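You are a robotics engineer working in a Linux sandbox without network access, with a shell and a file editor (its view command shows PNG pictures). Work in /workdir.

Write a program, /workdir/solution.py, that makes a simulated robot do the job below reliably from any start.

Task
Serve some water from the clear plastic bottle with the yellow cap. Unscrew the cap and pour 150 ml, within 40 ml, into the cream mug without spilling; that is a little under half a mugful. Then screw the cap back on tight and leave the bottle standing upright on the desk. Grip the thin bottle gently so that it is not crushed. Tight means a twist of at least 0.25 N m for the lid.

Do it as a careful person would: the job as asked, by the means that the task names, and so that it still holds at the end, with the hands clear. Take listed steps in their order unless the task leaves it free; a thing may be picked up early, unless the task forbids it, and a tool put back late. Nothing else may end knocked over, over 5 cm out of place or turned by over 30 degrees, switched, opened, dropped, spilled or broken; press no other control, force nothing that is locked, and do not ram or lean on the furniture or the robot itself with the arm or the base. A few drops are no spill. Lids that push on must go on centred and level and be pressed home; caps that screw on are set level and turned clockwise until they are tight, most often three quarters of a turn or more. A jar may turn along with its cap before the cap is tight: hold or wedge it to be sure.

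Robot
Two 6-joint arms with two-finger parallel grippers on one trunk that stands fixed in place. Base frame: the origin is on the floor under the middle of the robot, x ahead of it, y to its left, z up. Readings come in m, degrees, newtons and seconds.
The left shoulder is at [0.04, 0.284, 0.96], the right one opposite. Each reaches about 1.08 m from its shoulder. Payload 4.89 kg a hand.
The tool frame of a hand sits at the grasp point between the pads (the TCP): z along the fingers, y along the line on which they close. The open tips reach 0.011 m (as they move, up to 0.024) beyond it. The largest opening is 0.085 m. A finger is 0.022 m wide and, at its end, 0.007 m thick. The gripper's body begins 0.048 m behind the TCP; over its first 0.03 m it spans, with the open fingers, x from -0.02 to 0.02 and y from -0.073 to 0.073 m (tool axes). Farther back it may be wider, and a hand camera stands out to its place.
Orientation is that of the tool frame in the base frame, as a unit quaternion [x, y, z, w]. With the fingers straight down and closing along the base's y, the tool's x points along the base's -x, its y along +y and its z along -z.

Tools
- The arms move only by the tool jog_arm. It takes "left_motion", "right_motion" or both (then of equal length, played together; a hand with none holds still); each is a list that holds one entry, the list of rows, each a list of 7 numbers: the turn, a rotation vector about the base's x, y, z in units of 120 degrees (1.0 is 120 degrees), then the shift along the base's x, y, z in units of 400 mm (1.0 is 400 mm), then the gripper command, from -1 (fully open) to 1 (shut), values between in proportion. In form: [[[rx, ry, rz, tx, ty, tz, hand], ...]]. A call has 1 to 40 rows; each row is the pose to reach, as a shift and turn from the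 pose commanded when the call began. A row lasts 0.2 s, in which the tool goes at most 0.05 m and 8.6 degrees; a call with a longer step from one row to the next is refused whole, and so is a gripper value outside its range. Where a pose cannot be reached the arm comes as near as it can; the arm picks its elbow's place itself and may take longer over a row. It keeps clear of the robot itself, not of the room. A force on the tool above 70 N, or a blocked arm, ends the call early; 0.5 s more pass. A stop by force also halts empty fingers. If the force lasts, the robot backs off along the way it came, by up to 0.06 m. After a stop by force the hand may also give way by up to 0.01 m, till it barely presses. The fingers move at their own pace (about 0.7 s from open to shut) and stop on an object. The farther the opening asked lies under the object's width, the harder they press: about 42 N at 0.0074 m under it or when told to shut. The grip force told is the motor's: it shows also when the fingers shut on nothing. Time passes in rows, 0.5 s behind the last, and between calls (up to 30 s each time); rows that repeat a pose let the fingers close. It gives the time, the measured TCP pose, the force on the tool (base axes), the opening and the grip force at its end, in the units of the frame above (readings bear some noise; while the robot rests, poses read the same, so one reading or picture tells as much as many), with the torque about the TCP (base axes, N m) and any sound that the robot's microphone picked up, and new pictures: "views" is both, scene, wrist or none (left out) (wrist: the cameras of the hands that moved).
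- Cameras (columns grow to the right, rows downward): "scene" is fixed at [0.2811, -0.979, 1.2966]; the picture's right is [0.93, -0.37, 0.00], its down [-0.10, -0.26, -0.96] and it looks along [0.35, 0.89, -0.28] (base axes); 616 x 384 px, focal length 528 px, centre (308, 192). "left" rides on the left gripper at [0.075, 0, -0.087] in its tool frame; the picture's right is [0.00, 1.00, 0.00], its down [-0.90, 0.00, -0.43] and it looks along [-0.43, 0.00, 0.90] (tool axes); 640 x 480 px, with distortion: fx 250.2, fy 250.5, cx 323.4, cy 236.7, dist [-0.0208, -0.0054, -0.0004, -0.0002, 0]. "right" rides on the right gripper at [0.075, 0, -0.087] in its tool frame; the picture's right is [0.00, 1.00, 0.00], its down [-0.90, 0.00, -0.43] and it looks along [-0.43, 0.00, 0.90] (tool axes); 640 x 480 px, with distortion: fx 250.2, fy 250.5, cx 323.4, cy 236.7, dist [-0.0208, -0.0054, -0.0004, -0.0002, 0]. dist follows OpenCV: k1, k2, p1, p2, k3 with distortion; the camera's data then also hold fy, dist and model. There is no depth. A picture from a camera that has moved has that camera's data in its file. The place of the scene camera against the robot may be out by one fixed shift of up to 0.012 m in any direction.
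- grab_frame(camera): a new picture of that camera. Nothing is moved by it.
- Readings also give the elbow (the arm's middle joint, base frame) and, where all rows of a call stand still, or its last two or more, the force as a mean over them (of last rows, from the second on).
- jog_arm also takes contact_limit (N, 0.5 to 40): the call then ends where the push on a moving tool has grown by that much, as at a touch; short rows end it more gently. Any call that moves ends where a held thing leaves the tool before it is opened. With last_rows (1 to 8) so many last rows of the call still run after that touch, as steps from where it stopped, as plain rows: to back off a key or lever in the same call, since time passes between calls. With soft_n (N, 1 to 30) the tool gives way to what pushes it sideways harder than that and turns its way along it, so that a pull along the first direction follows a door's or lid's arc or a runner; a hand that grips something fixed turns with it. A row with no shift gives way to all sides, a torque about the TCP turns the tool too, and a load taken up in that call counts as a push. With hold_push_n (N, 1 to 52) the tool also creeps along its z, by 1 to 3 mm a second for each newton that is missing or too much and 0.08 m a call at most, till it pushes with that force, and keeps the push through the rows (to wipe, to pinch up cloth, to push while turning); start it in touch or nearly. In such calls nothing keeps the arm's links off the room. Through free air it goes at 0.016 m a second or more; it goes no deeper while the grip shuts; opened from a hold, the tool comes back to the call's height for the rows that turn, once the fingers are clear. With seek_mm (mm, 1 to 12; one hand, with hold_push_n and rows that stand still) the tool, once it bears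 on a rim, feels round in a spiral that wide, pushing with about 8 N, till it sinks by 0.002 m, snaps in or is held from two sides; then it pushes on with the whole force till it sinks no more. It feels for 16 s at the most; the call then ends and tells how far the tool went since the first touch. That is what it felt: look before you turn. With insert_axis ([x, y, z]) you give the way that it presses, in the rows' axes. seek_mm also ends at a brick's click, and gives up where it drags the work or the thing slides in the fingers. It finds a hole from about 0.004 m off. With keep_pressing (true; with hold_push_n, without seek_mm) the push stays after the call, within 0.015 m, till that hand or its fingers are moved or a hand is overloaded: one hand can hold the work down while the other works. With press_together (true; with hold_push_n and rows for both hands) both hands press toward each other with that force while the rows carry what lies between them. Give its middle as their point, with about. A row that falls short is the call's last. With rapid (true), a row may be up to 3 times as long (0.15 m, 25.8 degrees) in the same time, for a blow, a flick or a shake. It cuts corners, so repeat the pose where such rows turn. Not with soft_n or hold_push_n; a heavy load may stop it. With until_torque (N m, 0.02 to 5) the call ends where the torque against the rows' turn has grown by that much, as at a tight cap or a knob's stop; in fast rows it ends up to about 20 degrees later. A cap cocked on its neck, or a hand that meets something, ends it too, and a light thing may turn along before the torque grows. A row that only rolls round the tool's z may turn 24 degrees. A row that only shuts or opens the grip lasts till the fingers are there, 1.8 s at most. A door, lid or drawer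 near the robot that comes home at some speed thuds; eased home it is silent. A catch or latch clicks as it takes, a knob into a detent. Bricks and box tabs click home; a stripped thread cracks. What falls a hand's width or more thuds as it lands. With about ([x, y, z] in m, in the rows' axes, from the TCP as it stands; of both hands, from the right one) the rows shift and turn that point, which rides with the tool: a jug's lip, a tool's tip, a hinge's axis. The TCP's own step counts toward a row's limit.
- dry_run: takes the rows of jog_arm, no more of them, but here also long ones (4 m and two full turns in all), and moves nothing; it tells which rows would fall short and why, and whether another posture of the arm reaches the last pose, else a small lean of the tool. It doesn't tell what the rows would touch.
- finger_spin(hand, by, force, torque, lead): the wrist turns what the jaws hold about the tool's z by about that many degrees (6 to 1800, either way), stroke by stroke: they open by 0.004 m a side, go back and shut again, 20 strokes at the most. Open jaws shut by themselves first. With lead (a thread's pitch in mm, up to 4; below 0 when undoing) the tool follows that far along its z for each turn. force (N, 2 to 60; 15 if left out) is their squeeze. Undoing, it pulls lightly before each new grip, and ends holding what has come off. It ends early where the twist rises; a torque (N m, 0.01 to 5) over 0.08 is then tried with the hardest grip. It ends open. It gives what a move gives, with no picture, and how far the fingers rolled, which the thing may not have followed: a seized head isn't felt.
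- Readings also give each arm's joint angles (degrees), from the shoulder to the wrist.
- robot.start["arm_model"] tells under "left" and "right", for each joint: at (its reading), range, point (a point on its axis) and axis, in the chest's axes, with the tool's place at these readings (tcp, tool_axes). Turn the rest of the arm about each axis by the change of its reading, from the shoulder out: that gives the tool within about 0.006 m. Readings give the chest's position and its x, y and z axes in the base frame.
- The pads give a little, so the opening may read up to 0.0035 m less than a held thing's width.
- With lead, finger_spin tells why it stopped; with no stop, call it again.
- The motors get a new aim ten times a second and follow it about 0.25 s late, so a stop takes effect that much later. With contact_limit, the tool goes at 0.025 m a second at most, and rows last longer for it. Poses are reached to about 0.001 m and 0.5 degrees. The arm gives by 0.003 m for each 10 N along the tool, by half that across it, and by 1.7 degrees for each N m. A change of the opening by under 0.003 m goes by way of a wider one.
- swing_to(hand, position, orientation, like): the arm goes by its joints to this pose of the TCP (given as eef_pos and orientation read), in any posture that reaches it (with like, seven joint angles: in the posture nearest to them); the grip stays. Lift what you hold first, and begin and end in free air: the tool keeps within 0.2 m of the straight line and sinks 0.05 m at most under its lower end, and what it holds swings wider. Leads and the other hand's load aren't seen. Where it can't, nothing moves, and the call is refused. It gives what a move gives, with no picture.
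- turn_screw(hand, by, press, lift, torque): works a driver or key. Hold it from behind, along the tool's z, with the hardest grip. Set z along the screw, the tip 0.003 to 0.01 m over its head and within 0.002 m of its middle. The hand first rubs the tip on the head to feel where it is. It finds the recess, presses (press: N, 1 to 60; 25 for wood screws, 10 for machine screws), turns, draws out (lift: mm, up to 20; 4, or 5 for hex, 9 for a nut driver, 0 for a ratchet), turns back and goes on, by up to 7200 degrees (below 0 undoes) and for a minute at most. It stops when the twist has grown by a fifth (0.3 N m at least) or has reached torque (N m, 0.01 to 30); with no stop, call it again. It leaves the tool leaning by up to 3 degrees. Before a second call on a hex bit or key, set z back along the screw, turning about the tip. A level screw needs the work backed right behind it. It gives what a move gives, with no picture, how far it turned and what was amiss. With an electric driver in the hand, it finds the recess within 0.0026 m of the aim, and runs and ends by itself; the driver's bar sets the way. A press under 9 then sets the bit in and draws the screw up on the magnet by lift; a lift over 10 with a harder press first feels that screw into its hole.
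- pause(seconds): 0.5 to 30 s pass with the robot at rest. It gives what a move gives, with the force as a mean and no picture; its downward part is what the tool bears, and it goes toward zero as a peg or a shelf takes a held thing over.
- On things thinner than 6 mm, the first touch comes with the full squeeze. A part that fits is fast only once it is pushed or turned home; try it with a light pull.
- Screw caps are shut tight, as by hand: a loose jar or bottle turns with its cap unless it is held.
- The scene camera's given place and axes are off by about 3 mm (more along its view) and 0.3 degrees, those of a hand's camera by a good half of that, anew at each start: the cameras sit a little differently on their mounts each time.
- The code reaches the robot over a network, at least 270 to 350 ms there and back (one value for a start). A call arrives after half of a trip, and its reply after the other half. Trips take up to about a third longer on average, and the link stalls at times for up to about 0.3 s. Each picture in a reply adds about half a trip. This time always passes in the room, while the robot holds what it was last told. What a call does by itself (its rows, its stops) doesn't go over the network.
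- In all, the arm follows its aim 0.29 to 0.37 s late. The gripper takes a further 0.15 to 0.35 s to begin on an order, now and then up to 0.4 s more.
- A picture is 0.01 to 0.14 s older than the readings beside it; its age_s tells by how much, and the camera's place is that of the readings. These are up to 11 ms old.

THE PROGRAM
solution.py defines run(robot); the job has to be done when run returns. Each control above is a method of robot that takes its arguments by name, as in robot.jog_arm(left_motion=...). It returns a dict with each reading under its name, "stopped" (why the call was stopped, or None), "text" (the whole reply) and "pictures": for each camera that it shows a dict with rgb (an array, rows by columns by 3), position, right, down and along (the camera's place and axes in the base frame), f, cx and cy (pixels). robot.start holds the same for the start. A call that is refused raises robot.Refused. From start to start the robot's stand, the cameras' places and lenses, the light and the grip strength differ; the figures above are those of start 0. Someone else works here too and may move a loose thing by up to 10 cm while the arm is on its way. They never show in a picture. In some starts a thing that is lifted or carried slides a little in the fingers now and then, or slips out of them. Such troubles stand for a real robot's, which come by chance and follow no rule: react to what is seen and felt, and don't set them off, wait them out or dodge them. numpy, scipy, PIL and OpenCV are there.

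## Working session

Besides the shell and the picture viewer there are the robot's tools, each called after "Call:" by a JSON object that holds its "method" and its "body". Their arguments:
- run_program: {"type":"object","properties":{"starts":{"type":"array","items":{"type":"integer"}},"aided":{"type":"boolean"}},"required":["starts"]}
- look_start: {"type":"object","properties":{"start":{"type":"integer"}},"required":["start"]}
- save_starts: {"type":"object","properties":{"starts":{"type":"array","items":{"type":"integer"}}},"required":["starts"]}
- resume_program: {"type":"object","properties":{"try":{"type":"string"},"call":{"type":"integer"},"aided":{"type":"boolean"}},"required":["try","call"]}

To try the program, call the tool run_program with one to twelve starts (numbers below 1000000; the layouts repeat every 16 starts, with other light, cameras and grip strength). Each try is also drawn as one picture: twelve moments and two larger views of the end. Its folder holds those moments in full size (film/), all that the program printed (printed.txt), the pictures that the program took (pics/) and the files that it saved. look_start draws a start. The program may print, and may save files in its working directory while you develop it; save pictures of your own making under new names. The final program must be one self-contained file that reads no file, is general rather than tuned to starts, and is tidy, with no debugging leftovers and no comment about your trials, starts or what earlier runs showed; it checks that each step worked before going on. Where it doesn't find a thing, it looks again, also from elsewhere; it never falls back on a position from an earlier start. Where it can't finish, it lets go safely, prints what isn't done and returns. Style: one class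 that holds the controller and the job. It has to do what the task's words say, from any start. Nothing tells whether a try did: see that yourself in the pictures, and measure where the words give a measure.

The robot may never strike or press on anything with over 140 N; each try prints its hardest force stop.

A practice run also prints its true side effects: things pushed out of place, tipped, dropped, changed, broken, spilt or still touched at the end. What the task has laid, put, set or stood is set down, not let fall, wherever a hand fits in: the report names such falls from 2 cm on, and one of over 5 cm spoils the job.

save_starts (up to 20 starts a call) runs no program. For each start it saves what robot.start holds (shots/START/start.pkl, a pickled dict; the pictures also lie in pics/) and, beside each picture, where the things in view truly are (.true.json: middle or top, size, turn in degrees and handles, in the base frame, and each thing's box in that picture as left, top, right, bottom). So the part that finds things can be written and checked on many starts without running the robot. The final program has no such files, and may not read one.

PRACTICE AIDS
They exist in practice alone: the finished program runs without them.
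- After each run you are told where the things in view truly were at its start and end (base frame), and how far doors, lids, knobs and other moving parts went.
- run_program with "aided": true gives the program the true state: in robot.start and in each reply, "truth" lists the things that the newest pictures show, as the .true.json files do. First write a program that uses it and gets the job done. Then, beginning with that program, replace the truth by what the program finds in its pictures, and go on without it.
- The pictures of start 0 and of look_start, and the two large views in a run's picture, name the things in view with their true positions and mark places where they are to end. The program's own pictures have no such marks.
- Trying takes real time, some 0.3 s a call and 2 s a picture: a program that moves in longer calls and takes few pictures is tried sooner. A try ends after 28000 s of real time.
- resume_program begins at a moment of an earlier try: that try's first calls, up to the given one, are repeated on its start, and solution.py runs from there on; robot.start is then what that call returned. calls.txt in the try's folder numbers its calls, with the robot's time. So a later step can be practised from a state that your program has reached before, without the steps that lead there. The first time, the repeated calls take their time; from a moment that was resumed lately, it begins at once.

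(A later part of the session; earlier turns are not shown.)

```bash
cd /workdir; sed -n 330,760p dev/main.py
```

```text
        for _ in range(2):
            point = self.find(view, self.yellow(view)[:1], shapes, accept, rotation @ axis, 6)
            if point is None:
                break
            ring = self.in_tool("right", point)
            if self.pivot is None:
                break
            axis = self.unit(ring - self.pivot)
        return ring

    def sight_held_cap(self, shape):
        """The cap between the left fingers, in the tool's frame."""
        view = self.look("left")

        def accept(point):
            return np.linalg.norm(self.in_tool("left", point) - 0.01 * UP) < 0.03

        point = self.find(view, self.yellow(view), ((shape, 0),), accept, -self.pose("left")[1][:, 2],
                          thinnest=10, usable=np.abs(self.DIRECTIONS[:, 1]) > 0.55)
        return None if point is None else self.in_tool("left", point)

    def cap_gap(self):
        """How far over the ring's middle the cap's lower edge is seen."""
        view = self.look("right")
        heights = np.arange(0, 0.013, 0.0002)
        spots = np.array([self.in_room("right", self.ring + X * height - UP * 0.0153)
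                          for height in heights])
        u, v = self.project(view, spots).astype(np.float32).T[:, None]
        score = cv2.blur(self.yellow(view)[0], (15, 1))
        bare = cv2.remap(score, u, v, cv2.INTER_LINEAR, borderMode=cv2.BORDER_REPLICATE)[0] < 1
        return heights[bare].max() if bare.any() else 0.0

    # ------------------------------------------------------ finding things

    def watch(self, point):
        """Put the left hand where its camera overlooks a point at the cap's height."""
        position = point + (-0.14, 0.11, 0.19)
        position[0] = min(position[0], 0.72)
        self.move("left", position, self.downward(lean=25), step=0.045)

    def survey(self):
        """Find the bottle, the desk's height and the mug."""
        first = [sighting for name in ("scene", "right", "left") for sighting
                 in self.sight_cap(self.develop(name, self.robot.start["pictures"][name]))]
        height = self.pose("left")[0][2] - 0.17
        sweep = [(None, np.array([x, y, height])) for x in (0.8, 0.68) for y in (0.2, 0.0, -0.1)]
        for earlier, guess in first + sweep:
            self.watch(guess)
            view = self.look("left")
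            seen = self.sight_cap(view, None if earlier is None else guess)
            if seen:
                seen += self.sight_cap(self.look("scene"), seen[0][1], within=0.035)
                self.note_bottle(self.fuse(seen))
                self.desk_view = view
                self.find_mug(view)
                return
        raise RuntimeError("the bottle is nowhere to be seen")

    def note_bottle(self, cap):
        self.foot = cap - UP * self.CAP_HEIGHT
        self.desk = self.foot[2]

    def find_bottle(self):
        """Look again for the standing bottle, and for the mug beside it."""
        cap = self.foot + UP * self.CAP_HEIGHT
        left_view = self.look("left")
        seen = self.sight_cap(self.look("right"), cap) + self.sight_cap(left_view, cap)
        if len(seen) < 2:
            seen += self.sight_cap(self.look("scene"), cap)
        if not seen:
            self.survey()
            return
        self.note_bottle(self.fuse(seen))
        mug = self.sight_mug(left_view)
        self.mug = self.mug if mug is None else mug

    def find_mug(self, view=None):
        """Look for the mug with the left camera, also from other places."""
        home = self.pose("left")[0]
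        for aside in ((0, 0, 0), (0.04, 0.03, 0.05), (-0.07, 0.06, 0.06), (0, 0.14, 0.06)):
            if any(aside):
                self.move("left", home + aside)
                view = None
            mug = self.sight_mug(view or self.look("left"))
            if mug is not None:
                self.mug = mug
                return
        raise RuntimeError("the mug is nowhere to be seen")

    def is_bare_desk(self, point, radius):
        """Whether the survey showed plain desk all round a point, but for the bottle."""
        spots = point + np.vstack([np.c_[self.DIRECTIONS[::2] * radius * part, np.zeros(24)]
                                   for part in (0.3, 0.65, 1.0)])
        view = self.desk_view
        u, v = self.project(view, spots).astype(np.float32).T[:, None]
        level, warmth = (cv2.remap(view[key], u, v, cv2.INTER_LINEAR)[0]
                         for key in ("level", "warmth"))
        plain = (level > 0.65) & (np.abs(warmth) < 0.1)
        return np.mean(plain | (np.linalg.norm(spots - self.foot, axis=1) < 0.06)) > 0.85

    def clearance(self, foot, azimuth):
        """The gap from the mug to a standing bottle and to the right hand round it."""
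        _, across, ahead = self.sideways(azimuth).T @ (self.mug - foot)
        bottle = np.hypot(across, ahead) - 0.032 - self.MUG_REACH
        fingers = np.hypot(max(abs(across) - 0.073, 0), max(ahead - 0.02, 0)) - 0.04
        body = np.hypot(max(abs(across) - 0.045, 0), max(ahead + 0.078, 0)) - self.MUG_REACH
        return min(bottle, fingers, body)

    # ---------------------------------------------------------- the bottle

    def take_bottle(self):
        """Come up to the bottle in steps, looking after each, and grip it."""
        standoffs, stage = (0.17, 0.11, 0.065, 0.0), 0
        for attempt in range(16):
            if stage == 0:
                self.azimuth = max((35, 50, 65),
                                   key=lambda way: min(self.clearance(self.foot, way), 0.02))
            rotation = self.sideways(self.azimuth)
            ahead = rotation[:, 2]
            target = self.foot + UP * self.GRIP_HEIGHT - ahead * standoffs[stage]
            if attempt == 0:
                self.call("swing_to", hand="right", position=(target + UP * 0.14).tolist(),
                          orientation=Rotation.from_matrix(rotation).as_quat().tolist(),
                          like=list(self.SIDE_POSTURE))
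                self.find_bottle()
                continue
            self.move("right", target, rotation, step=0.02)
            if stage == len(standoffs) - 1:
                ring = self.sight_ring()
                if ring is not None and np.hypot(*ring[1:]) < 0.008:
                    self.grip_bottle()
                    return
            before = self.foot
            self.find_bottle()
            moved = np.linalg.norm(self.foot - before)
            if moved > 0.012 or stage == len(standoffs) - 1:
                gap = self.in_tool("right", self.foot)[2]
                self.shift("right", -ahead * max(standoffs[0] - gap, 0), step=0.02)
                stage = 0
            elif moved < 0.005:
                stage += 1
        raise RuntimeError("the right hand can't line up with the bottle")

    def squeeze(self):
        """Close the right fingers on the standing bottle no harder than is needed."""
        for _ in range(5):
            self.set_opening("right", self.hold_width)
            excess = self.state["right_grasp_force"] - self.hold_force
            if -1.5 < excess < 3:
                break
            self.hold_width += np.clip(excess / 4200, -0.0012, 0.002)
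            self.hold_width = max(self.hold_width, self.state["right_width"] - 0.005, 0.0553)
        self.holding_bottle = self.state["right_grasp_force"] > 8
        if not self.holding_bottle:
            raise RuntimeError("the right fingers have no hold on the bottle")

    def squeeze_harder(self):
        if self.hold_force >= self.FIRMEST_FORCE:
            raise RuntimeError("the bottle turns with its cap even in the firmest safe grip")
        self.hold_force = min(self.hold_force + 3.5, self.FIRMEST_FORCE)
        self.squeeze()

    def grip_bottle(self):
        """Grip the bottle that stands between the open fingers, and note how it sits."""
        self.set_opening("right", 0.068)
        self.squeeze()
        self.pivot = None
        self.track_bottle()
        self.pivot = self.ring * (0, 1, 1)
        self.foot = self.flat(self.in_room("right", self.pivot)) + UP * self.desk

    def track_bottle(self):
        """See how the bottle sits in the hand now; it may slide or swing in the fingers."""
        for _ in range(2):
            ring = self.sight_ring()
            if ring is not None:
                self.ring = ring
                return
        raise RuntimeError("the bottle is not to be seen in the right hand")

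    def bottle_axis(self):
        return self.unit(self.ring - self.pivot)

    def on_bottle(self, height):
        """The point of the bottle's axis at this height over its foot, in the tool's frame."""
        return self.ring + self.bottle_axis() * (height - self.RING_HEIGHT)

    def hand_pose(self, point, height, frame):
        """The right tool's pose that lays the bottle along the frame's x, through a point."""
        rotation = frame @ self.turn_between(self.bottle_axis(), X)
        return point - rotation @ self.on_bottle(height), rotation

    def sits_well(self):
        grip_height = self.RING_HEIGHT - np.linalg.norm(self.ring - self.pivot)
        return (grip_height < self.HIGHEST_GRIP and self.bottle_axis()[0] > 0.98
                and self.state["right_grasp_force"] > 9)

    def carry(self, foot, azimuth):
        """Carry the upright bottle's foot to a point; after a slip, stand it and grip anew."""
        for _ in range(8):
            lifting = not self.bottle_lifted
            goal = self.foot + UP * self.CARRY_HEIGHT if lifting else foot
            pose = self.hand_pose(goal, 0, self.sideways(self.azimuth if lifting else azimuth))
            self.bottle_lifted = True
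            if lifting:
                stopped = self.move("right", *pose, step=0.005)
            else:
                stopped = self.move("right", *pose, step=0.006, angle=2, contact_limit=2.5)
                self.azimuth = self.azimuth if stopped else azimuth
            self.track_bottle()
            if not self.sits_well() or (stopped and self.load("right") < 2.5):
                self.stand_bottle()
            elif not (lifting or stopped):
                return
        raise RuntimeError("the bottle keeps slipping in the fingers")

    def stand_bottle(self):
        """Set the bottle down where it is, let it settle upright, and grip it anew."""
        frame = self.sideways(self.azimuth)
        foot = self.in_room("right", self.on_bottle(0))
        upright = (self.pose("right")[1] @ self.bottle_axis())[2] > 0.995
        if not (upright and self.load("right") < 1.5):
            self.move("right", *self.hand_pose(self.flat(foot) + UP * (self.desk + 0.008), 0, frame),
                      step=0.005, angle=2)
            self.shift("right", -UP * 0.016, step=0.002, contact_limit=2.5)
            for _ in range(8):
                self.shift("right", -UP * 0.0007, rest=3)
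                if self.state["right_mean force"][2] > -1.5:
                    break
            else:
                raise RuntimeError("the desk doesn't take the bottle's weight")
        self.bottle_lifted = self.holding_bottle = False
        self.set_opening("right", 0.07)
        self.set_opening("right", 0.08)
        self.track_bottle()
        self.foot = self.flat(self.in_room("right", self.ring)) + UP * self.desk
        if abs(self.in_room("right", self.ring)[2] - self.desk - self.RING_HEIGHT) > 0.008:
            raise RuntimeError("the bottle doesn't stand upright")
        self.move("right", self.foot + UP * self.GRIP_HEIGHT, frame, step=0.008, angle=3)
        self.grip_bottle()

    def working_spot(self):
        """The nearest bare place, clear of the mug, where the left hand reaches the cap."""
        grid = np.arange(-0.3, 0.301, 0.01)
        offsets = sorted(((x, y, 0.0) for x in grid for y in grid), key=np.linalg.norm)
        least = min(self.clearance(self.foot, self.azimuth), 0.02) - 0.002
        for offset in map(np.array, offsets):
            spot = self.foot + offset
            if (np.linalg.norm(self.flat(spot) - self.LEFT_SHOULDER) < self.LEFT_REACH
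                    and self.clearance(spot, self.azimuth) > 0.03
                    and self.clearance(spot - offset / 2, self.azimuth) > least
                    and self.is_bare_desk(spot, 0.07)):
                return spot
        raise RuntimeError("there is no free place where both hands reach the bottle")

    def stand_within_reach(self):
        start, spot = self.foot, self.working_spot()
        distance = np.linalg.norm(spot - start)
        if distance > 0.005 or self.bottle_lifted:
            for part in np.linspace(0, 1, int(distance / 0.07) + 2)[1:]:
                self.carry(start + (spot - start) * part + UP * self.CARRY_HEIGHT, self.azimuth)
            self.stand_bottle()

    # ------------------------------------------------------------- the cap

    def twist(self):
        """The twist on the left hand about the upright; it is positive against tightening."""
        return self.state["left_wrist_torque"][2]

    def measure_cap(self):
        """The cap's middle, from above. Two views half a turn apart cancel the camera's error."""
        guess = self.foot + UP * self.CAP_HEIGHT
        self.move("left", guess + UP * 0.07, self.downward())
        points = []
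        for wrist_angle in (180 - self.WRIST_LIMIT, -self.WRIST_LIMIT):
            self.roll_left(wrist_angle)
            points += [self.fuse([sighting]) for sighting
                       in self.sight_cap(self.look("left"), guess, within=0.012)]
        if len(points) < 2:
            points.append(guess)
        return self.flat(np.mean(points, axis=0)) + UP * guess[2]

    def level_left(self):
        """The left tool's present orientation, set exactly upright."""
        rotation = self.pose("left")[1]
        return self.turn_between(rotation[:, 2], -UP) @ rotation

    def grip_cap(self, cap):
        self.move("left", cap + UP * self.CAP_DEPTH, self.level_left(), step=0.01)
        self.move("left", cap + UP * self.CAP_DEPTH, self.level_left())
        self.set_opening("left", 0.0)
        if not self.holds_cap():
            raise RuntimeError("the left fingers missed the cap")

    def holds_cap(self):
        return self.opening["left"] == 0 and 0.027 < self.state["left_width"] < 0.036

    def regrip_cap(self, cap, wrist_angle):
        self.set_opening("left", 0.048)
        self.roll_left(wrist_angle)
        self.grip_cap(cap)

    def cap_lifts(self, by):
        """Pull lightly; tell whether the cap comes up."""
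        return not self.shift("left", UP * by, step=0.0015, contact_limit=4)

    def unscrew(self):
        cap = self.measure_cap()
        self.ring_to_cap = cap - self.in_room("right", self.ring)
        self.tight_gap = self.cap_gap()
        self.set_opening("left", 0.048)
        self.grip_cap(cap)
        seen = self.sight_held_cap(self.CAP_ON_RING)
        if seen is not None and np.linalg.norm(seen - self.in_tool("left", cap)) < 0.005:
            self.cap_bias = seen - self.in_tool("left", cap)
        self.take_off_cap(cap)
        self.left_to_do.pop(0)

    def take_off_cap(self, cap):
        for _ in range(4):
            while self.wrist() < self.WRIST_LIMIT - 35:
                self.shift("left", turn=UP * 33, angle=3, rest=1)
                if abs(self.twist()) < 0.25:
                    break
                self.squeeze_harder()
            angle = self.WRIST_LIMIT - self.wrist()
            self.shift("left", UP * self.THREAD_PITCH * angle / 360, UP * angle, angle=12)
            if self.cap_lifts(0.015):
                self.shift("left", UP * 0.025, step=0.005)
                self.track_cap()
                return
            self.regrip_cap(cap + UP * 0.002, 0)
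        raise RuntimeError("the cap doesn't come off")

    def track_cap(self):
        """See how the cap sits in the left fingers; it may slide in them."""
        if not self.holds_cap():
            raise RuntimeError("the cap has left the fingers")
        seen = self.sight_held_cap(self.CAP)
        if seen is not None:
            self.cap = (seen - self.cap_bias) * (1, 0, 1)
        elif self.cap is None:
            self.cap = UP * self.CAP_DEPTH

    def pass_mug(self, position, rotation):
        """Take the cap past the mug on the robot's side, never over it."""
        height = max(position[2], self.pose("left")[0][2])
        self.move("left", self.flat(self.mug) - X * 0.08 + UP * height, rotation)
        self.move("left", position, rotation)
        self.track_cap()

    def tight_cap(self):
        """Where the middle of the cap is when it is tight."""
        return self.in_room("right", self.ring) + self.ring_to_cap

    def seat_cap(self):
        """Lower the cap over the neck, and feel round until it has sunk to the thread."""
        seat = self.tight_cap() + UP * self.THREAD_RISE
        for height in (0.03, 0.022):
            self.track_cap()
            rotation = self.level_left()
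            self.move("left", seat + UP * height - rotation @ self.cap, rotation, step=0.005)
        self.shift("left", -UP * 0.028, step=0.002, contact_limit=4)
        for width in (4, 5, 7):
            if self.in_room("left", self.cap)[2] - seat[2] < 0.0035:
                break
            self.shift("left", rest=3, hold_push_n=8, seek_mm=width)

    def catch_thread(self):
        """Set the cap on and start it on its thread; a light pull shows that it has caught."""
        for attempt in range(5):
            self.roll_left(self.WRIST_LIMIT)
            self.seat_cap()
            if attempt:
                self.shift("left", rest=3, hold_push_n=8, seek_mm=4)
            self.shift("left", turn=-UP * 120, angle=8, hold_push_n=5, until_torque=0.15)
            if not self.cap_lifts(0.01):
                return
            self.shift("left", UP * 0.02, step=0.005)
        raise RuntimeError("the cap doesn't catch its thread")

    def tighten(self):
        """Turn the cap until the twist rises, then in small steps until it is tight."""
        twists = []
        for _ in range(45):
            room = self.wrist() + self.WRIST_LIMIT
            if room < 6:
                self.regrip_cap(self.tight_cap() + UP * 0.001, 60)
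                twists = []
            elif len(twists) % 4 == 0 and max(twists[-2:], default=0) < 0.08:
                self.shift("left", turn=-UP * min(room, 300), angle=7.6,
                           hold_push_n=4, until_torque=0.12)
                twists = [0.0]
            else:
                self.shift("left", turn=-UP * (4 if twists[-1] < 0.3 else 2.5), angle=2, rest=2)
                twists.append(self.twist())
                if twists[-1] > self.TIGHT_TORQUE:
                    return
                if len(twists) > 5 and 0.1 < twists[-1] < twists[-5] + 0.03:
                    if min(twists[-2:]) > self.ENOUGH_TORQUE:
                        return
                    self.squeeze_harder()
                    twists = [0.0]
        raise RuntimeError("the cap doesn't get tight")

    def screw_on(self):
        self.pass_mug(self.tight_cap() + UP * 0.06, self.downward())
        for _ in range(3):
            self.catch_thread()
            self.tighten()
            self.set_opening("left", 0.048)
            self.shift("left", UP * 0.05, step=0.015)
            self.track_bottle()
            if self.cap_gap() < self.tight_gap + 0.0012:
                self.left_to_do.pop(0)
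                return
            self.roll_left(-self.WRIST_LIMIT)
            self.grip_cap(self.tight_cap() + UP * 0.002)
            self.take_off_cap(self.tight_cap())
        raise RuntimeError("the cap doesn't go all the way down")

    # ------------------------------------------------------------ the pour

    def pour_pose(self, tilt):
        """The right tool's pose for a tilt: the lip nears the mug's middle as the tilt grows."""
        frame = self.sideways(self.POUR_AZIMUTH, tilt)
        forward = -self.sideways(self.POUR_AZIMUTH)[:, 1]
        slid = self.RING_HEIGHT - np.linalg.norm(self.ring - self.pivot) - self.GRIP_HEIGHT
        rise = np.interp(tilt, self.LIP_TILTS, self.LIP_RISE) + max(slid - 0.005, 0)
        lip = self.mug + UP * rise - forward * np.interp(tilt, self.LIP_TILTS, self.LIP_BACK)
```

```bash
cd /workdir; cat dev/mk.sh; cat dev/trace.py; cat dev/brief.py; cat dev/ov2.py; cat dev/ov.py; cat dev/logs.py
```

```text
cat /workdir/dev/main.py /workdir/dev/trace.py > /workdir/solution.py; python3 -m py_compile /workdir/solution.py


# ---- development tracer (not part of the final program)
import pickle, time, traceback, sys
np.set_printoptions(precision=4, suppress=True, linewidth=220)
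_LOG=[];_T={}
def _p(*a):
    with open('dbg.txt','a') as f: print(*a,file=f)
def _r(v,k=1000,d=1): return None if v is None else (np.array(v)*k).round(d).tolist()
_call=WaterServer.call
def call(s,control,**k):
    who=[f.name for f in traceback.extract_stack()[:-1] if f.name in vars(WaterServer) and f.name not in ('call','jog','run','look')]
    try: rep=_call(s,control,**k)
    except Exception as e:
        _p('REFUSED',control,who,e);raise
    slim=dict(rep)
    _LOG.append(('/'.join(who),slim));n=len(_LOG)
    if control=='grab_frame':
        for x in rep.get('truth') or []: _T[x['name']]=x
        return rep
    extra=[l for l in rep['text'].split('\n') if not any(l.startswith(q) for q in ('left_','right_','chest','time_s','left joints allow','right joints allow','stopped'))]
    h='left' if 'left_motion' in k or k.get('hand')=='left' else 'right';t=s.state
    st=(rep['stopped'] or '').replace('; the commanded pose is now the measured one','').replace('stopped in ','').split('; the commanded')[0].replace('the force on the tool changed by as much as was asked','touch').replace(' (right hand)','').replace(' (left hand)','')
    _p(f"#{n} t={t['time_s']:.0f} {'/'.join(who[-3:])} {h[0].upper()} {_r(t[h+'_eef_pos'])} F{_r(rep.get(h+'_mean force') or t[h+'_contact_force'],1,2)} T{t[h+'_wrist_torque'][2]} w{t[h+'_width']*1000:.1f} g{t[h+'_grasp_force']} j{t[h+'_joint angles'][-1]:.0f}"+(f" rg{t['right_grasp_force']}" if h=='left' else ''),('STOP '+st) if st else '',' | '.join(extra)[:200])
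    return rep
WaterServer.call=call
def _spy(name,fmt):
    old=getattr(WaterServer,name)
    def new(s,*a,**k):
        out=old(s,*a,**k)
        try: _p(f'    @{len(_LOG)} {name}',fmt(s,out,a))
        except Exception as e: _p('    ',name,out,'?',repr(e))
        return out
    new.__name__=name
    setattr(WaterServer,name,new)
def _c(n): return np.array(_T[n]['centre']) if n in _T else np.full(3,np.nan)
def _t(n): return f"{n[:3]}:{_r(_c(n),1000,0)} yaw {_T[n]['yaw']} tilt {_T[n]['tilt']}" if n in _T else ''
_spy('note_bottle',lambda s,o,a:f"{_r(a[0])} {_t('lid')}")
_spy('sight_mug',lambda s,o,a:f"{_r(o)} {_t('mug')}")
_spy('sight_ring',lambda s,o,a:f"{_r(o)} true mid {_r(s.in_tool('right',_c('water bottle')))} {_t('water bottle')}")
_spy('sight_held_cap',lambda s,o,a:f"{_r(o)} bias {_r(s.cap_bias)} true {_r(s.in_tool('left',_c('lid')))} {_t('lid')}")
_spy('measure_cap',lambda s,o,a:f"{_r(o)} foot {_r(s.foot)} {_t('lid')}")
_spy('cap_gap',lambda s,o,a:f"{_r(o)} {_t('lid')} {_t('water bottle')}")
_spy('working_spot',lambda s,o,a:_r(o))
_spy('served',lambda s,o,a:f"{o:.0f} ml at tilt {s.tilt:.1f} full {s.full_weight}")
_run=run
def run(robot):
    try: _run(robot)
    except Exception:
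        _p(traceback.format_exc());raise
    finally:
        for tag,rep in _LOG:
            for p in rep.get('pictures',{}).values():
                if isinstance(p['rgb'],np.ndarray): p['rgb']=cv2.imencode('.png',p['rgb'])[1].tobytes()
        pickle.dump(_LOG,open('log.pkl','wb'))
import sys,glob,re,pickle,numpy as np
for d in sorted(sum([glob.glob(f'/workdir/runs/{a}*') for a in sys.argv[1:]],[])):
    L=open(d+'/dbg.txt').read().split('\n');print('==',d.split('/')[-1],open(d+'/printed.txt').read().replace('\n',' '))
    pour=[];ring=[];cap=[];ev=[];tw=[];last=None;lc=None;gr=[]
    for l in L:
        m=re.search(r'F\[(.*?)\]',l)
        if 'pour/load' in l or 'served/load' in l or 'weigh' in l and m: pour.append(f"{-float(m.group(1).split(',')[2]):.2f}")
        if ' served ' in l: pour.append('<'+l.split('served ')[1].split(' full')[0]+'>')
        m=re.search(r'@(\d+) sight_ring \[(.*?)\] true mid \[(.*?)\]',l)
        if m:
            v=np.array(eval(m.group(2)))
            if last is None or np.abs(v-last).max()>2.5: ring.append(f"@{m.group(1)}{v.round().astype(int).tolist()}")
            last=v
        m=re.search(r'@(\d+) sight_held_cap \[(.*?)\] bias \[(.*?)\] true \[(.*?)\].*tilt (\d+)',l)
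        if m:
            v=np.array(eval(m.group(2)))-eval(m.group(3));t=np.array(eval(m.group(4).replace('nan','99')))
            if lc is None or np.abs(t-lc).max()>1.6 or np.abs(v-t)[[0,2]].max()>2.2: cap.append(f"@{m.group(1)} {v[0]:.0f},{v[2]:.0f}(true {t[0]:.0f},{t[2]:.0f} t{m.group(5)})")
            lc=t
        if re.search(r' (sight_\w+) None',l) or 'REFUSED' in l or 'Error' in l: ev.append(l.strip()[:40])
        if 'STOP' in l and not ('stand_bottle' in l or 'cap_lifts' in l or 'tighten' in l): ev.append(l.split()[0]+l.split()[2].split('/')[-2]+':'+l.split('STOP')[1][:26].split(':')[-1])
        if '/tighten/' in l: tw.append(re.search(r' T(\S+)',l).group(1))
        if 'cap_gap' in l: tw.append('gap'+l.split()[2])
        if 'take_off_cap/shift' in l: tw.append('u'+re.search(r' T(\S+)',l).group(1))
        if 'squeeze/set_op' in l: gr.append(re.search(r' g(\S+)',l).group(1))
    print(' pour',*pour);print(' ring',*ring);print(' cap',*cap);print(' ev',*ev);print(' twist',*tw,'| grip',*gr)
from ov import *
def load(r,n):
    e=[e for e in pics(r) if e['i']==n-1][0]
    d=glob.glob(f"/workdir/runs/{e['run']}")[0];s=int(e['run'].split('start')[1])
    w=server(s if s<16 else 0);w.state.update(e['st']);w.desk=.75
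    T={t['name']:np.array(t['centre']) for t in e['truth'] or []}
    v=w.develop(e['cam'],e['pic']);w.look=lambda c:v;w.foot=np.array([.8,0,.75])
    return w,v,T
if __name__=='__main__':
    ims=[]
    for r,ns in [('017_start5',[17,24,81,85,107,111]),('017_start7',[78,84,105]),('017_start6',[17,20,38,62,88,92]),('017_start1',[22,30,119])]:
        for n in ns:
            w,v,T=load(r,n)
            ims.append(best(w,lambda:w.sight_ring(),T['water bottle']+w.pose('right')[1][:,0]*0.0938,f'{r[-1]}@{n}',320))
    mont(ims,6,320)
from tv import *
def overlay(w,v,outline,shape,mid,axis,size=300):
    c=outline.mean(0);r=int(np.ptp(outline,axis=0).max()*0.75+6);z=size/(2*r)
    M=np.array([[z,0,size/2-c[0]*z],[0,z,size/2-c[1]*z]])
    im=cv2.warpAffine(np.clip(v['rgb'][...,::-1]*170,0,255).astype(np.uint8),M,(size,size),flags=cv2.INTER_CUBIC)
    f=lambda p:((p@M[:,:2].T+M[:,2])*16).astype(np.int32)
    cv2.polylines(im,[f(outline)],True,(255,0,0),1,cv2.LINE_AA,4)
    if mid is not None:
        t=v['position']-mid;t=w.unit(t-axis*(t@axis));sp=w.DIRECTIONS@np.array([t,np.cross(axis,t)]);sp=np.roll(sp,12,0)
        for rad,h,half in shape: cv2.polylines(im,[f(w.project(v,mid+axis*h+rad*(sp[:25] if half else sp)))],not half,(0,0,255),1,cv2.LINE_AA,4)
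    return im
def spy(w,fn):
    rec=[];old=w.fit
    def fit(v,o,sh,ax,**k):
        m,e=old(v,o,sh,ax,**k);rec.append((e,v,o,sh,m,ax));return m,e
    w.fit=fit;out=fn();w.fit=old
    return out,rec
def best(w,fn,near,txt='',size=300):
    out,rec=spy(w,fn)
    rec=[r for r in rec if r[4] is not None]
    if not rec: return np.zeros((size,size,3),np.uint8)
    px=w.project(rec[0][1],np.array([near]))[0]
    rec.sort(key=lambda r:(np.linalg.norm(r[2].mean(0)-px)>0.6*np.ptp(r[2],axis=0).max()+5,r[0]))
    e,v,o,sh,m,ax=rec[0];im=overlay(w,v,o,sh,m,ax,size)
    cv2.putText(im,f'{txt} e={e:.3f}',(3,14),0,0.45,(255,255,255),1)
    cv2.putText(im,f'{(m-near)*1000}',(3,size-6),0,0.45,(255,255,255),1)
    return im
if __name__=='__main__':
    ims=[]
    for s,cam in [(0,'left'),(1,'left'),(10,'left'),(3,'right')]:
        w=server(s);T={t['name']:np.array(t['centre']) for t in json.load(open(f'shots/{s}/pics/000_scene.true.json'))['things']}
        c=T['lid'];m=np.array([0.74,c[1]+.231,.7975]);w.desk=.75;w.foot=c*[1,1,0]+[0,0,.75]
        v=w.develop(cam,w.robot.start['pictures'][cam]);ims.append(best(w,lambda:w.sight_mug(v),m,f'{s}'))
        if s<2: v=w.develop('scene',w.robot.start['pictures']['scene']);ims.append(best(w,lambda:w.sight_cap(v),c,f'{s}'))
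    for r,i,k in [('002',1,'c'),('002',4,'c'),('002',6,'c'),('003',16,'c'),('008',4,'c'),('008',19,'c'),('003',8,'r'),('005',15,'r'),('005',63,'r'),('010',27,'r'),('003',23,'r'),('008',38,'h'),('010',19,'h'),('014',2,'h'),('008',34,'m'),('008',38,'m'),('008',19,'m'),('011',11,'m')]:
        e=[e for e in pics(r) if e['i']==i][0]
        w=server(int(e['run'].split('start')[1]));w.state.update(e['st']);w.desk=.75
        T={t['name']:np.array(t['centre']) for t in e['truth'] or []}
        v=w.develop(e['cam'],e['pic']);w.look=lambda c:v;w.foot=np.array([.8,0,.75])
        if k=='c': im=best(w,lambda:w.sight_cap(v),T['lid']-[0,0,.0005],r)
        if k=='h': im=best(w,lambda:w.sight_held_cap(w.CAP),T['lid'],r)
        if k=='m': im=best(w,lambda:w.sight_mug(v),T['mug']+[0,.019,0],r)
        if k=='r': im=best(w,lambda:w.sight_ring(),T['water bottle']+w.pose('right')[1][:,0]*0.0925,r)
        ims.append(im)
    mont(ims,6,300)
import pickle,glob,numpy as np,cv2,sys
sys.path.insert(0,'/workdir/dev')
from mont import mont
def pics(run):
    out=[]
    f=glob.glob(f'/workdir/runs/{run}*/log.pkl')
    for ff in sorted(f):
        log=pickle.load(open(ff,'rb'));st={}
        for i,(tag,rep) in enumerate(log):
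            st.update(rep)
            for c,p in rep.get('pictures',{}).items():
                if isinstance(p['rgb'],bytes): p['rgb']=cv2.imdecode(np.frombuffer(p['rgb'],np.uint8),1)
                out.append(dict(run=ff.split('/')[-2],i=i,cam=c,pic=p,st=dict(st),truth=rep.get('truth'),tag=tag))
    return out
def lab(e,img=None):
    m=np.ascontiguousarray((e['pic']['rgb'] if img is None else img)[...,::-1])
    cv2.putText(m,f"{e['run']} {e['i']} {e['cam']}",(4,22),0,0.8,(0,0,255),2);return m
if __name__=='__main__':
    for r in ['002','003','005','007','008','009','010','011','012']:
        P=pics(r);print(r,[(e['i'],e['cam'][0]) for e in P])
```

```bash
cd /workdir; sed -n 760,900p dev/main.py; cat dev/tv.py; cat dev/mont.py
```

```text
        lip = self.mug + UP * rise - forward * np.interp(tilt, self.LIP_TILTS, self.LIP_BACK)
        return self.hand_pose(lip + frame[:, 1] * self.LIP_RADIUS, self.LIP_HEIGHT, frame)

    def tilt_to(self, tilt, step):
        count = int(np.clip(np.ceil(abs(tilt - self.tilt) / step), 2, 38))
        goals = [self.pour_pose(part) for part in np.linspace(self.tilt, tilt, count + 1)[1:]]
        position, rotation = self.pose("right")
        off_turn, off_by = self.way_to("right", *self.pour_pose(self.tilt))
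        steps = []
        for row, goal in enumerate(goals, 1):
            turn, by = self.way_to("right", *goal)
            late = max(1 - row / min(count, 4), 0)
            steps.append((turn - off_turn * late, by - off_by * late))
        stopped = self.jog("right", steps)
        self.tilt = tilt
        if stopped or np.linalg.norm(self.pose("right")[0] - goals[-1][0]) > 0.008:
            raise RuntimeError("the right hand can't follow the pour")
        self.track_bottle()

    def carry_round_mug(self, foot, azimuth):
        """Carry the bottle to a point on a curve that keeps its distance from the mug."""
        start = self.in_room("right", self.on_bottle(0)) if self.bottle_lifted else self.foot
        start = self.flat(start) + UP * max(start[2], self.desk + self.CARRY_HEIGHT)
        begin, end, first = self.flat(start - self.mug), self.flat(foot - self.mug), self.azimuth
        for part in np.linspace(0, 1, int(np.linalg.norm(foot - start) / 0.075) + 2)[1:]:
            way = self.unit(self.unit(begin) * (1 - part) + self.unit(end) * part)
            radius = np.interp(part, (0, 1), np.linalg.norm((begin, end), axis=1))
            height = start[2] + (foot[2] - start[2]) * part
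            self.carry(self.flat(self.mug) + way * radius + UP * height,
                       first + (azimuth - first) * part)

    def watch_mug(self):
        """Hold the cap beside the mug, where the left camera has the mug in view."""
        return self.mug + (-0.02, 0.17, 0.28), self.downward()

    def mug_has_moved(self):
        before = self.mug
        self.find_mug()
        return np.linalg.norm(self.mug - before) > 0.012

    def served(self, seconds=2.0):
        """The water (ml) that has left the bottle, once the flow has died down."""
        weight = self.load("right", seconds)
        for _ in range(4):
            before, weight = weight, self.load("right", seconds)
            if before - weight < 0.12:
                break
        return (self.full_weight - weight) / self.NEWTON_PER_ML

    def tilt_for(self, served):
        weight = self.full_weight - served * self.NEWTON_PER_ML
        return np.interp(weight, self.KEPT_WEIGHT, self.KEPT_TILT)

    def ready_to_pour(self):
        """Bring the bottle to the mug and tilt it short of the flow; False if it must be redone."""
        position, rotation = self.pour_pose(0)
        self.carry_round_mug(position + rotation @ self.on_bottle(0), self.POUR_AZIMUTH)
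        for tilt in (0, 28, self.DRY_TILT):
            if tilt:
                self.tilt_to(tilt, 2.5)
            if not self.sits_well():
                return False
            before = self.mug
            if self.mug_has_moved():
                moved, self.mug = self.mug, before
                self.right_bottle()
                self.mug = moved
                self.move("left", *self.watch_mug())
                return False
        return True

    def right_bottle(self):
        if self.tilt > self.DRY_TILT:
            self.tilt_to(self.DRY_TILT, 4)
        if self.tilt > 0:
            self.tilt_to(0, 3.5)

    def pour(self):
        self.roll_left(20)
        self.pass_mug(*self.watch_mug())
        self.find_mug()
        self.hold_force = self.GENTLE_FORCE
        if not -1.5 < self.state["right_grasp_force"] - self.hold_force < 3:
            self.squeeze()
        self.track_bottle()
        home, azimuth, served = self.foot, self.azimuth, 0.0
        for _ in range(6):
            if not self.ready_to_pour():
                self.right_bottle()
                continue
            if self.full_weight is None:
                self.full_weight = self.load("right", 4)
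            self.tilt_to(self.tilt_for(self.SERVING_ML - 30), 1.6)
            for _ in range(8):
                served = self.served()
                if served > self.SERVING_ML - 13 or not self.sits_well():
                    break
                more = self.tilt_for(self.SERVING_ML - 3) - self.tilt_for(served)
                self.tilt_to(min(self.tilt + np.clip(more, 0.5, 3), 90), 1.0)
            self.tilt_to(self.DRY_TILT, 4)
            served = (self.full_weight - self.load("right", 4)) / self.NEWTON_PER_ML
            self.right_bottle()
            if served > self.SERVING_ML - 25:
                break
        print(f"Poured {served:.0f} ml.")
        self.carry_round_mug(home + UP * self.CARRY_HEIGHT, azimuth)
        self.stand_bottle()
        if abs(served - self.SERVING_ML) < self.SERVING_TOLERANCE_ML:
            self.left_to_do.pop(0)

    # ------------------------------------------------------------- the job

    def let_go(self):
        """Leave the bottle standing and take both hands clear."""
        if self.bottle_lifted:
            self.right_bottle()
            self.stand_bottle()
        if self.opening["right"] < self.FULL_OPENING:
            self.set_opening("right", self.FULL_OPENING)
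            self.shift("right", -self.pose("right")[1][:, 2] * 0.12, step=0.02)
        self.shift("left", UP * 0.04)

    def run(self):
        try:
            self.survey()
            self.take_bottle()
            self.stand_within_reach()
            self.unscrew()
            self.pour()
            self.screw_on()
        except (RuntimeError, self.robot.Refused) as trouble:
            print(f"Stopping: {trouble}.")
        try:
            self.let_go()
        except (RuntimeError, self.robot.Refused) as trouble:
            print(f"Couldn't let go cleanly: {trouble}.")
        print("Not done: " + ", ".join(self.left_to_do) + "." if self.left_to_do else "Done.")


def run(robot):
    WaterServer(robot).run()
import sys,types,time,pickle,json,numpy as np
sys.path.insert(0,'/workdir/dev')
from logs import *
import main
from main import *
np.set_printoptions(precision=1,suppress=True,linewidth=200)
def server(s):
    r=types.SimpleNamespace(start=pickle.load(open(f'/workdir/shots/{s}/start.pkl','rb')))
    return WaterServer(r)
def mm(a,b): return None if a is None else (a-b)*1000
if __name__=='__main__':
  if 's' in sys.argv[1]:
    for s in range(16):
        w=server(s);T={t['name']:np.array(t['centre']) for t in json.load(open(f'shots/{s}/pics/000_scene.true.json'))['things']}
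        c=T['lid'];m=np.array([0.74,c[1]+.231,.75]);w.desk=.75;w.foot=c*[1,1,0]+[0,0,.75]
        o=[];t=time.time()
        for cam,p in w.robot.start['pictures'].items():
            v=w.develop(cam,p);S=w.sight_cap(v)
            o.append(f"{cam[0]}: cap {mm(S[0][1] if S else None,c)} mug {mm(w.sight_mug(v),m)}")
        print(s,*o,round(time.time()-t,1))
  if 'l' in sys.argv[1]:
    for r in ['002','003','005','008','010','011','012','014']:
        for e in pics(r)[:14]:
            w=server(int(e['run'].split('start')[1]));w.state.update(e['st']);w.desk=.75
            T={t['name']:np.array(t['centre']) for t in e['truth'] or []}
            v=w.develop(e['cam'],e['pic']);w.look=lambda c:v;w.foot=np.array([.8,0,.75])
            o=[]
            if 'lid' in T and T['lid'][2]<0.961: S=w.sight_cap(v,T['lid']);o.append(f"cap {mm(S[0][1] if S else None,T['lid'])}")
            if 'mug' in T: o.append(f"mug {mm(w.sight_mug(v),T['mug']-[0,-0.019,.047])}")
            if e['cam']=='right' and 'right_eef_pos' in e['st']:
                o.append(f"ring {mm(w.sight_ring(),0)}")
                if 'water bottle' in T: o.append(f"true {mm(w.in_tool('right',T['water bottle'])+X*0.0925,0)}")
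            if e['cam']=='left' and w.state['left_width']<0.04 and 'lid' in T: o.append(f"held {mm(w.sight_held_cap(w.CAP),0)} true {mm(w.in_tool('left',T['lid']),0)}")
            print(e['run'],e['i'],e['cam'][0],*o)
import sys,glob,cv2,numpy as np,os
def mont(files,cols=3,w=640,out='/workdir/dev/z.png'):
    ims=[]
    for f in files:
        m=cv2.imread(f) if isinstance(f,str) else f
        m=cv2.resize(m,(w,int(w*m.shape[0]/m.shape[1])),interpolation=cv2.INTER_AREA if w<m.shape[1] else cv2.INTER_CUBIC)
        if isinstance(f,str): cv2.putText(m,os.path.basename(f)[:-4],(4,18),0,0.6,(0,0,255),2)
        ims.append(m)
    H=max(m.shape[0] for m in ims)
    ims=[np.pad(m,((0,H-m.shape[0]),(0,0),(0,0))) for m in ims]
    while len(ims)%cols: ims.append(ims[0]*0)
    cv2.imwrite(out,np.vstack([np.hstack(ims[i:i+cols]) for i in range(0,len(ims),cols)]))
if __name__=='__main__':
    run=glob.glob(f'/workdir/runs/{sys.argv[1]}*')[0]
    fs=[f for f in sorted(glob.glob(run+'/pics/*.png')) if not os.path.basename(f).startswith('000')]
    if len(sys.argv)>2: fs=eval('fs['+sys.argv[2]+']') if ':' in sys.argv[2] else [f for f in fs if any(k in os.path.basename(f) for k in sys.argv[2].split(','))]
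    cols=int(sys.argv[3]) if len(sys.argv)>3 else 3
    w=int(sys.argv[4]) if len(sys.argv)>4 else 560
    mont(fs,cols,w)
```

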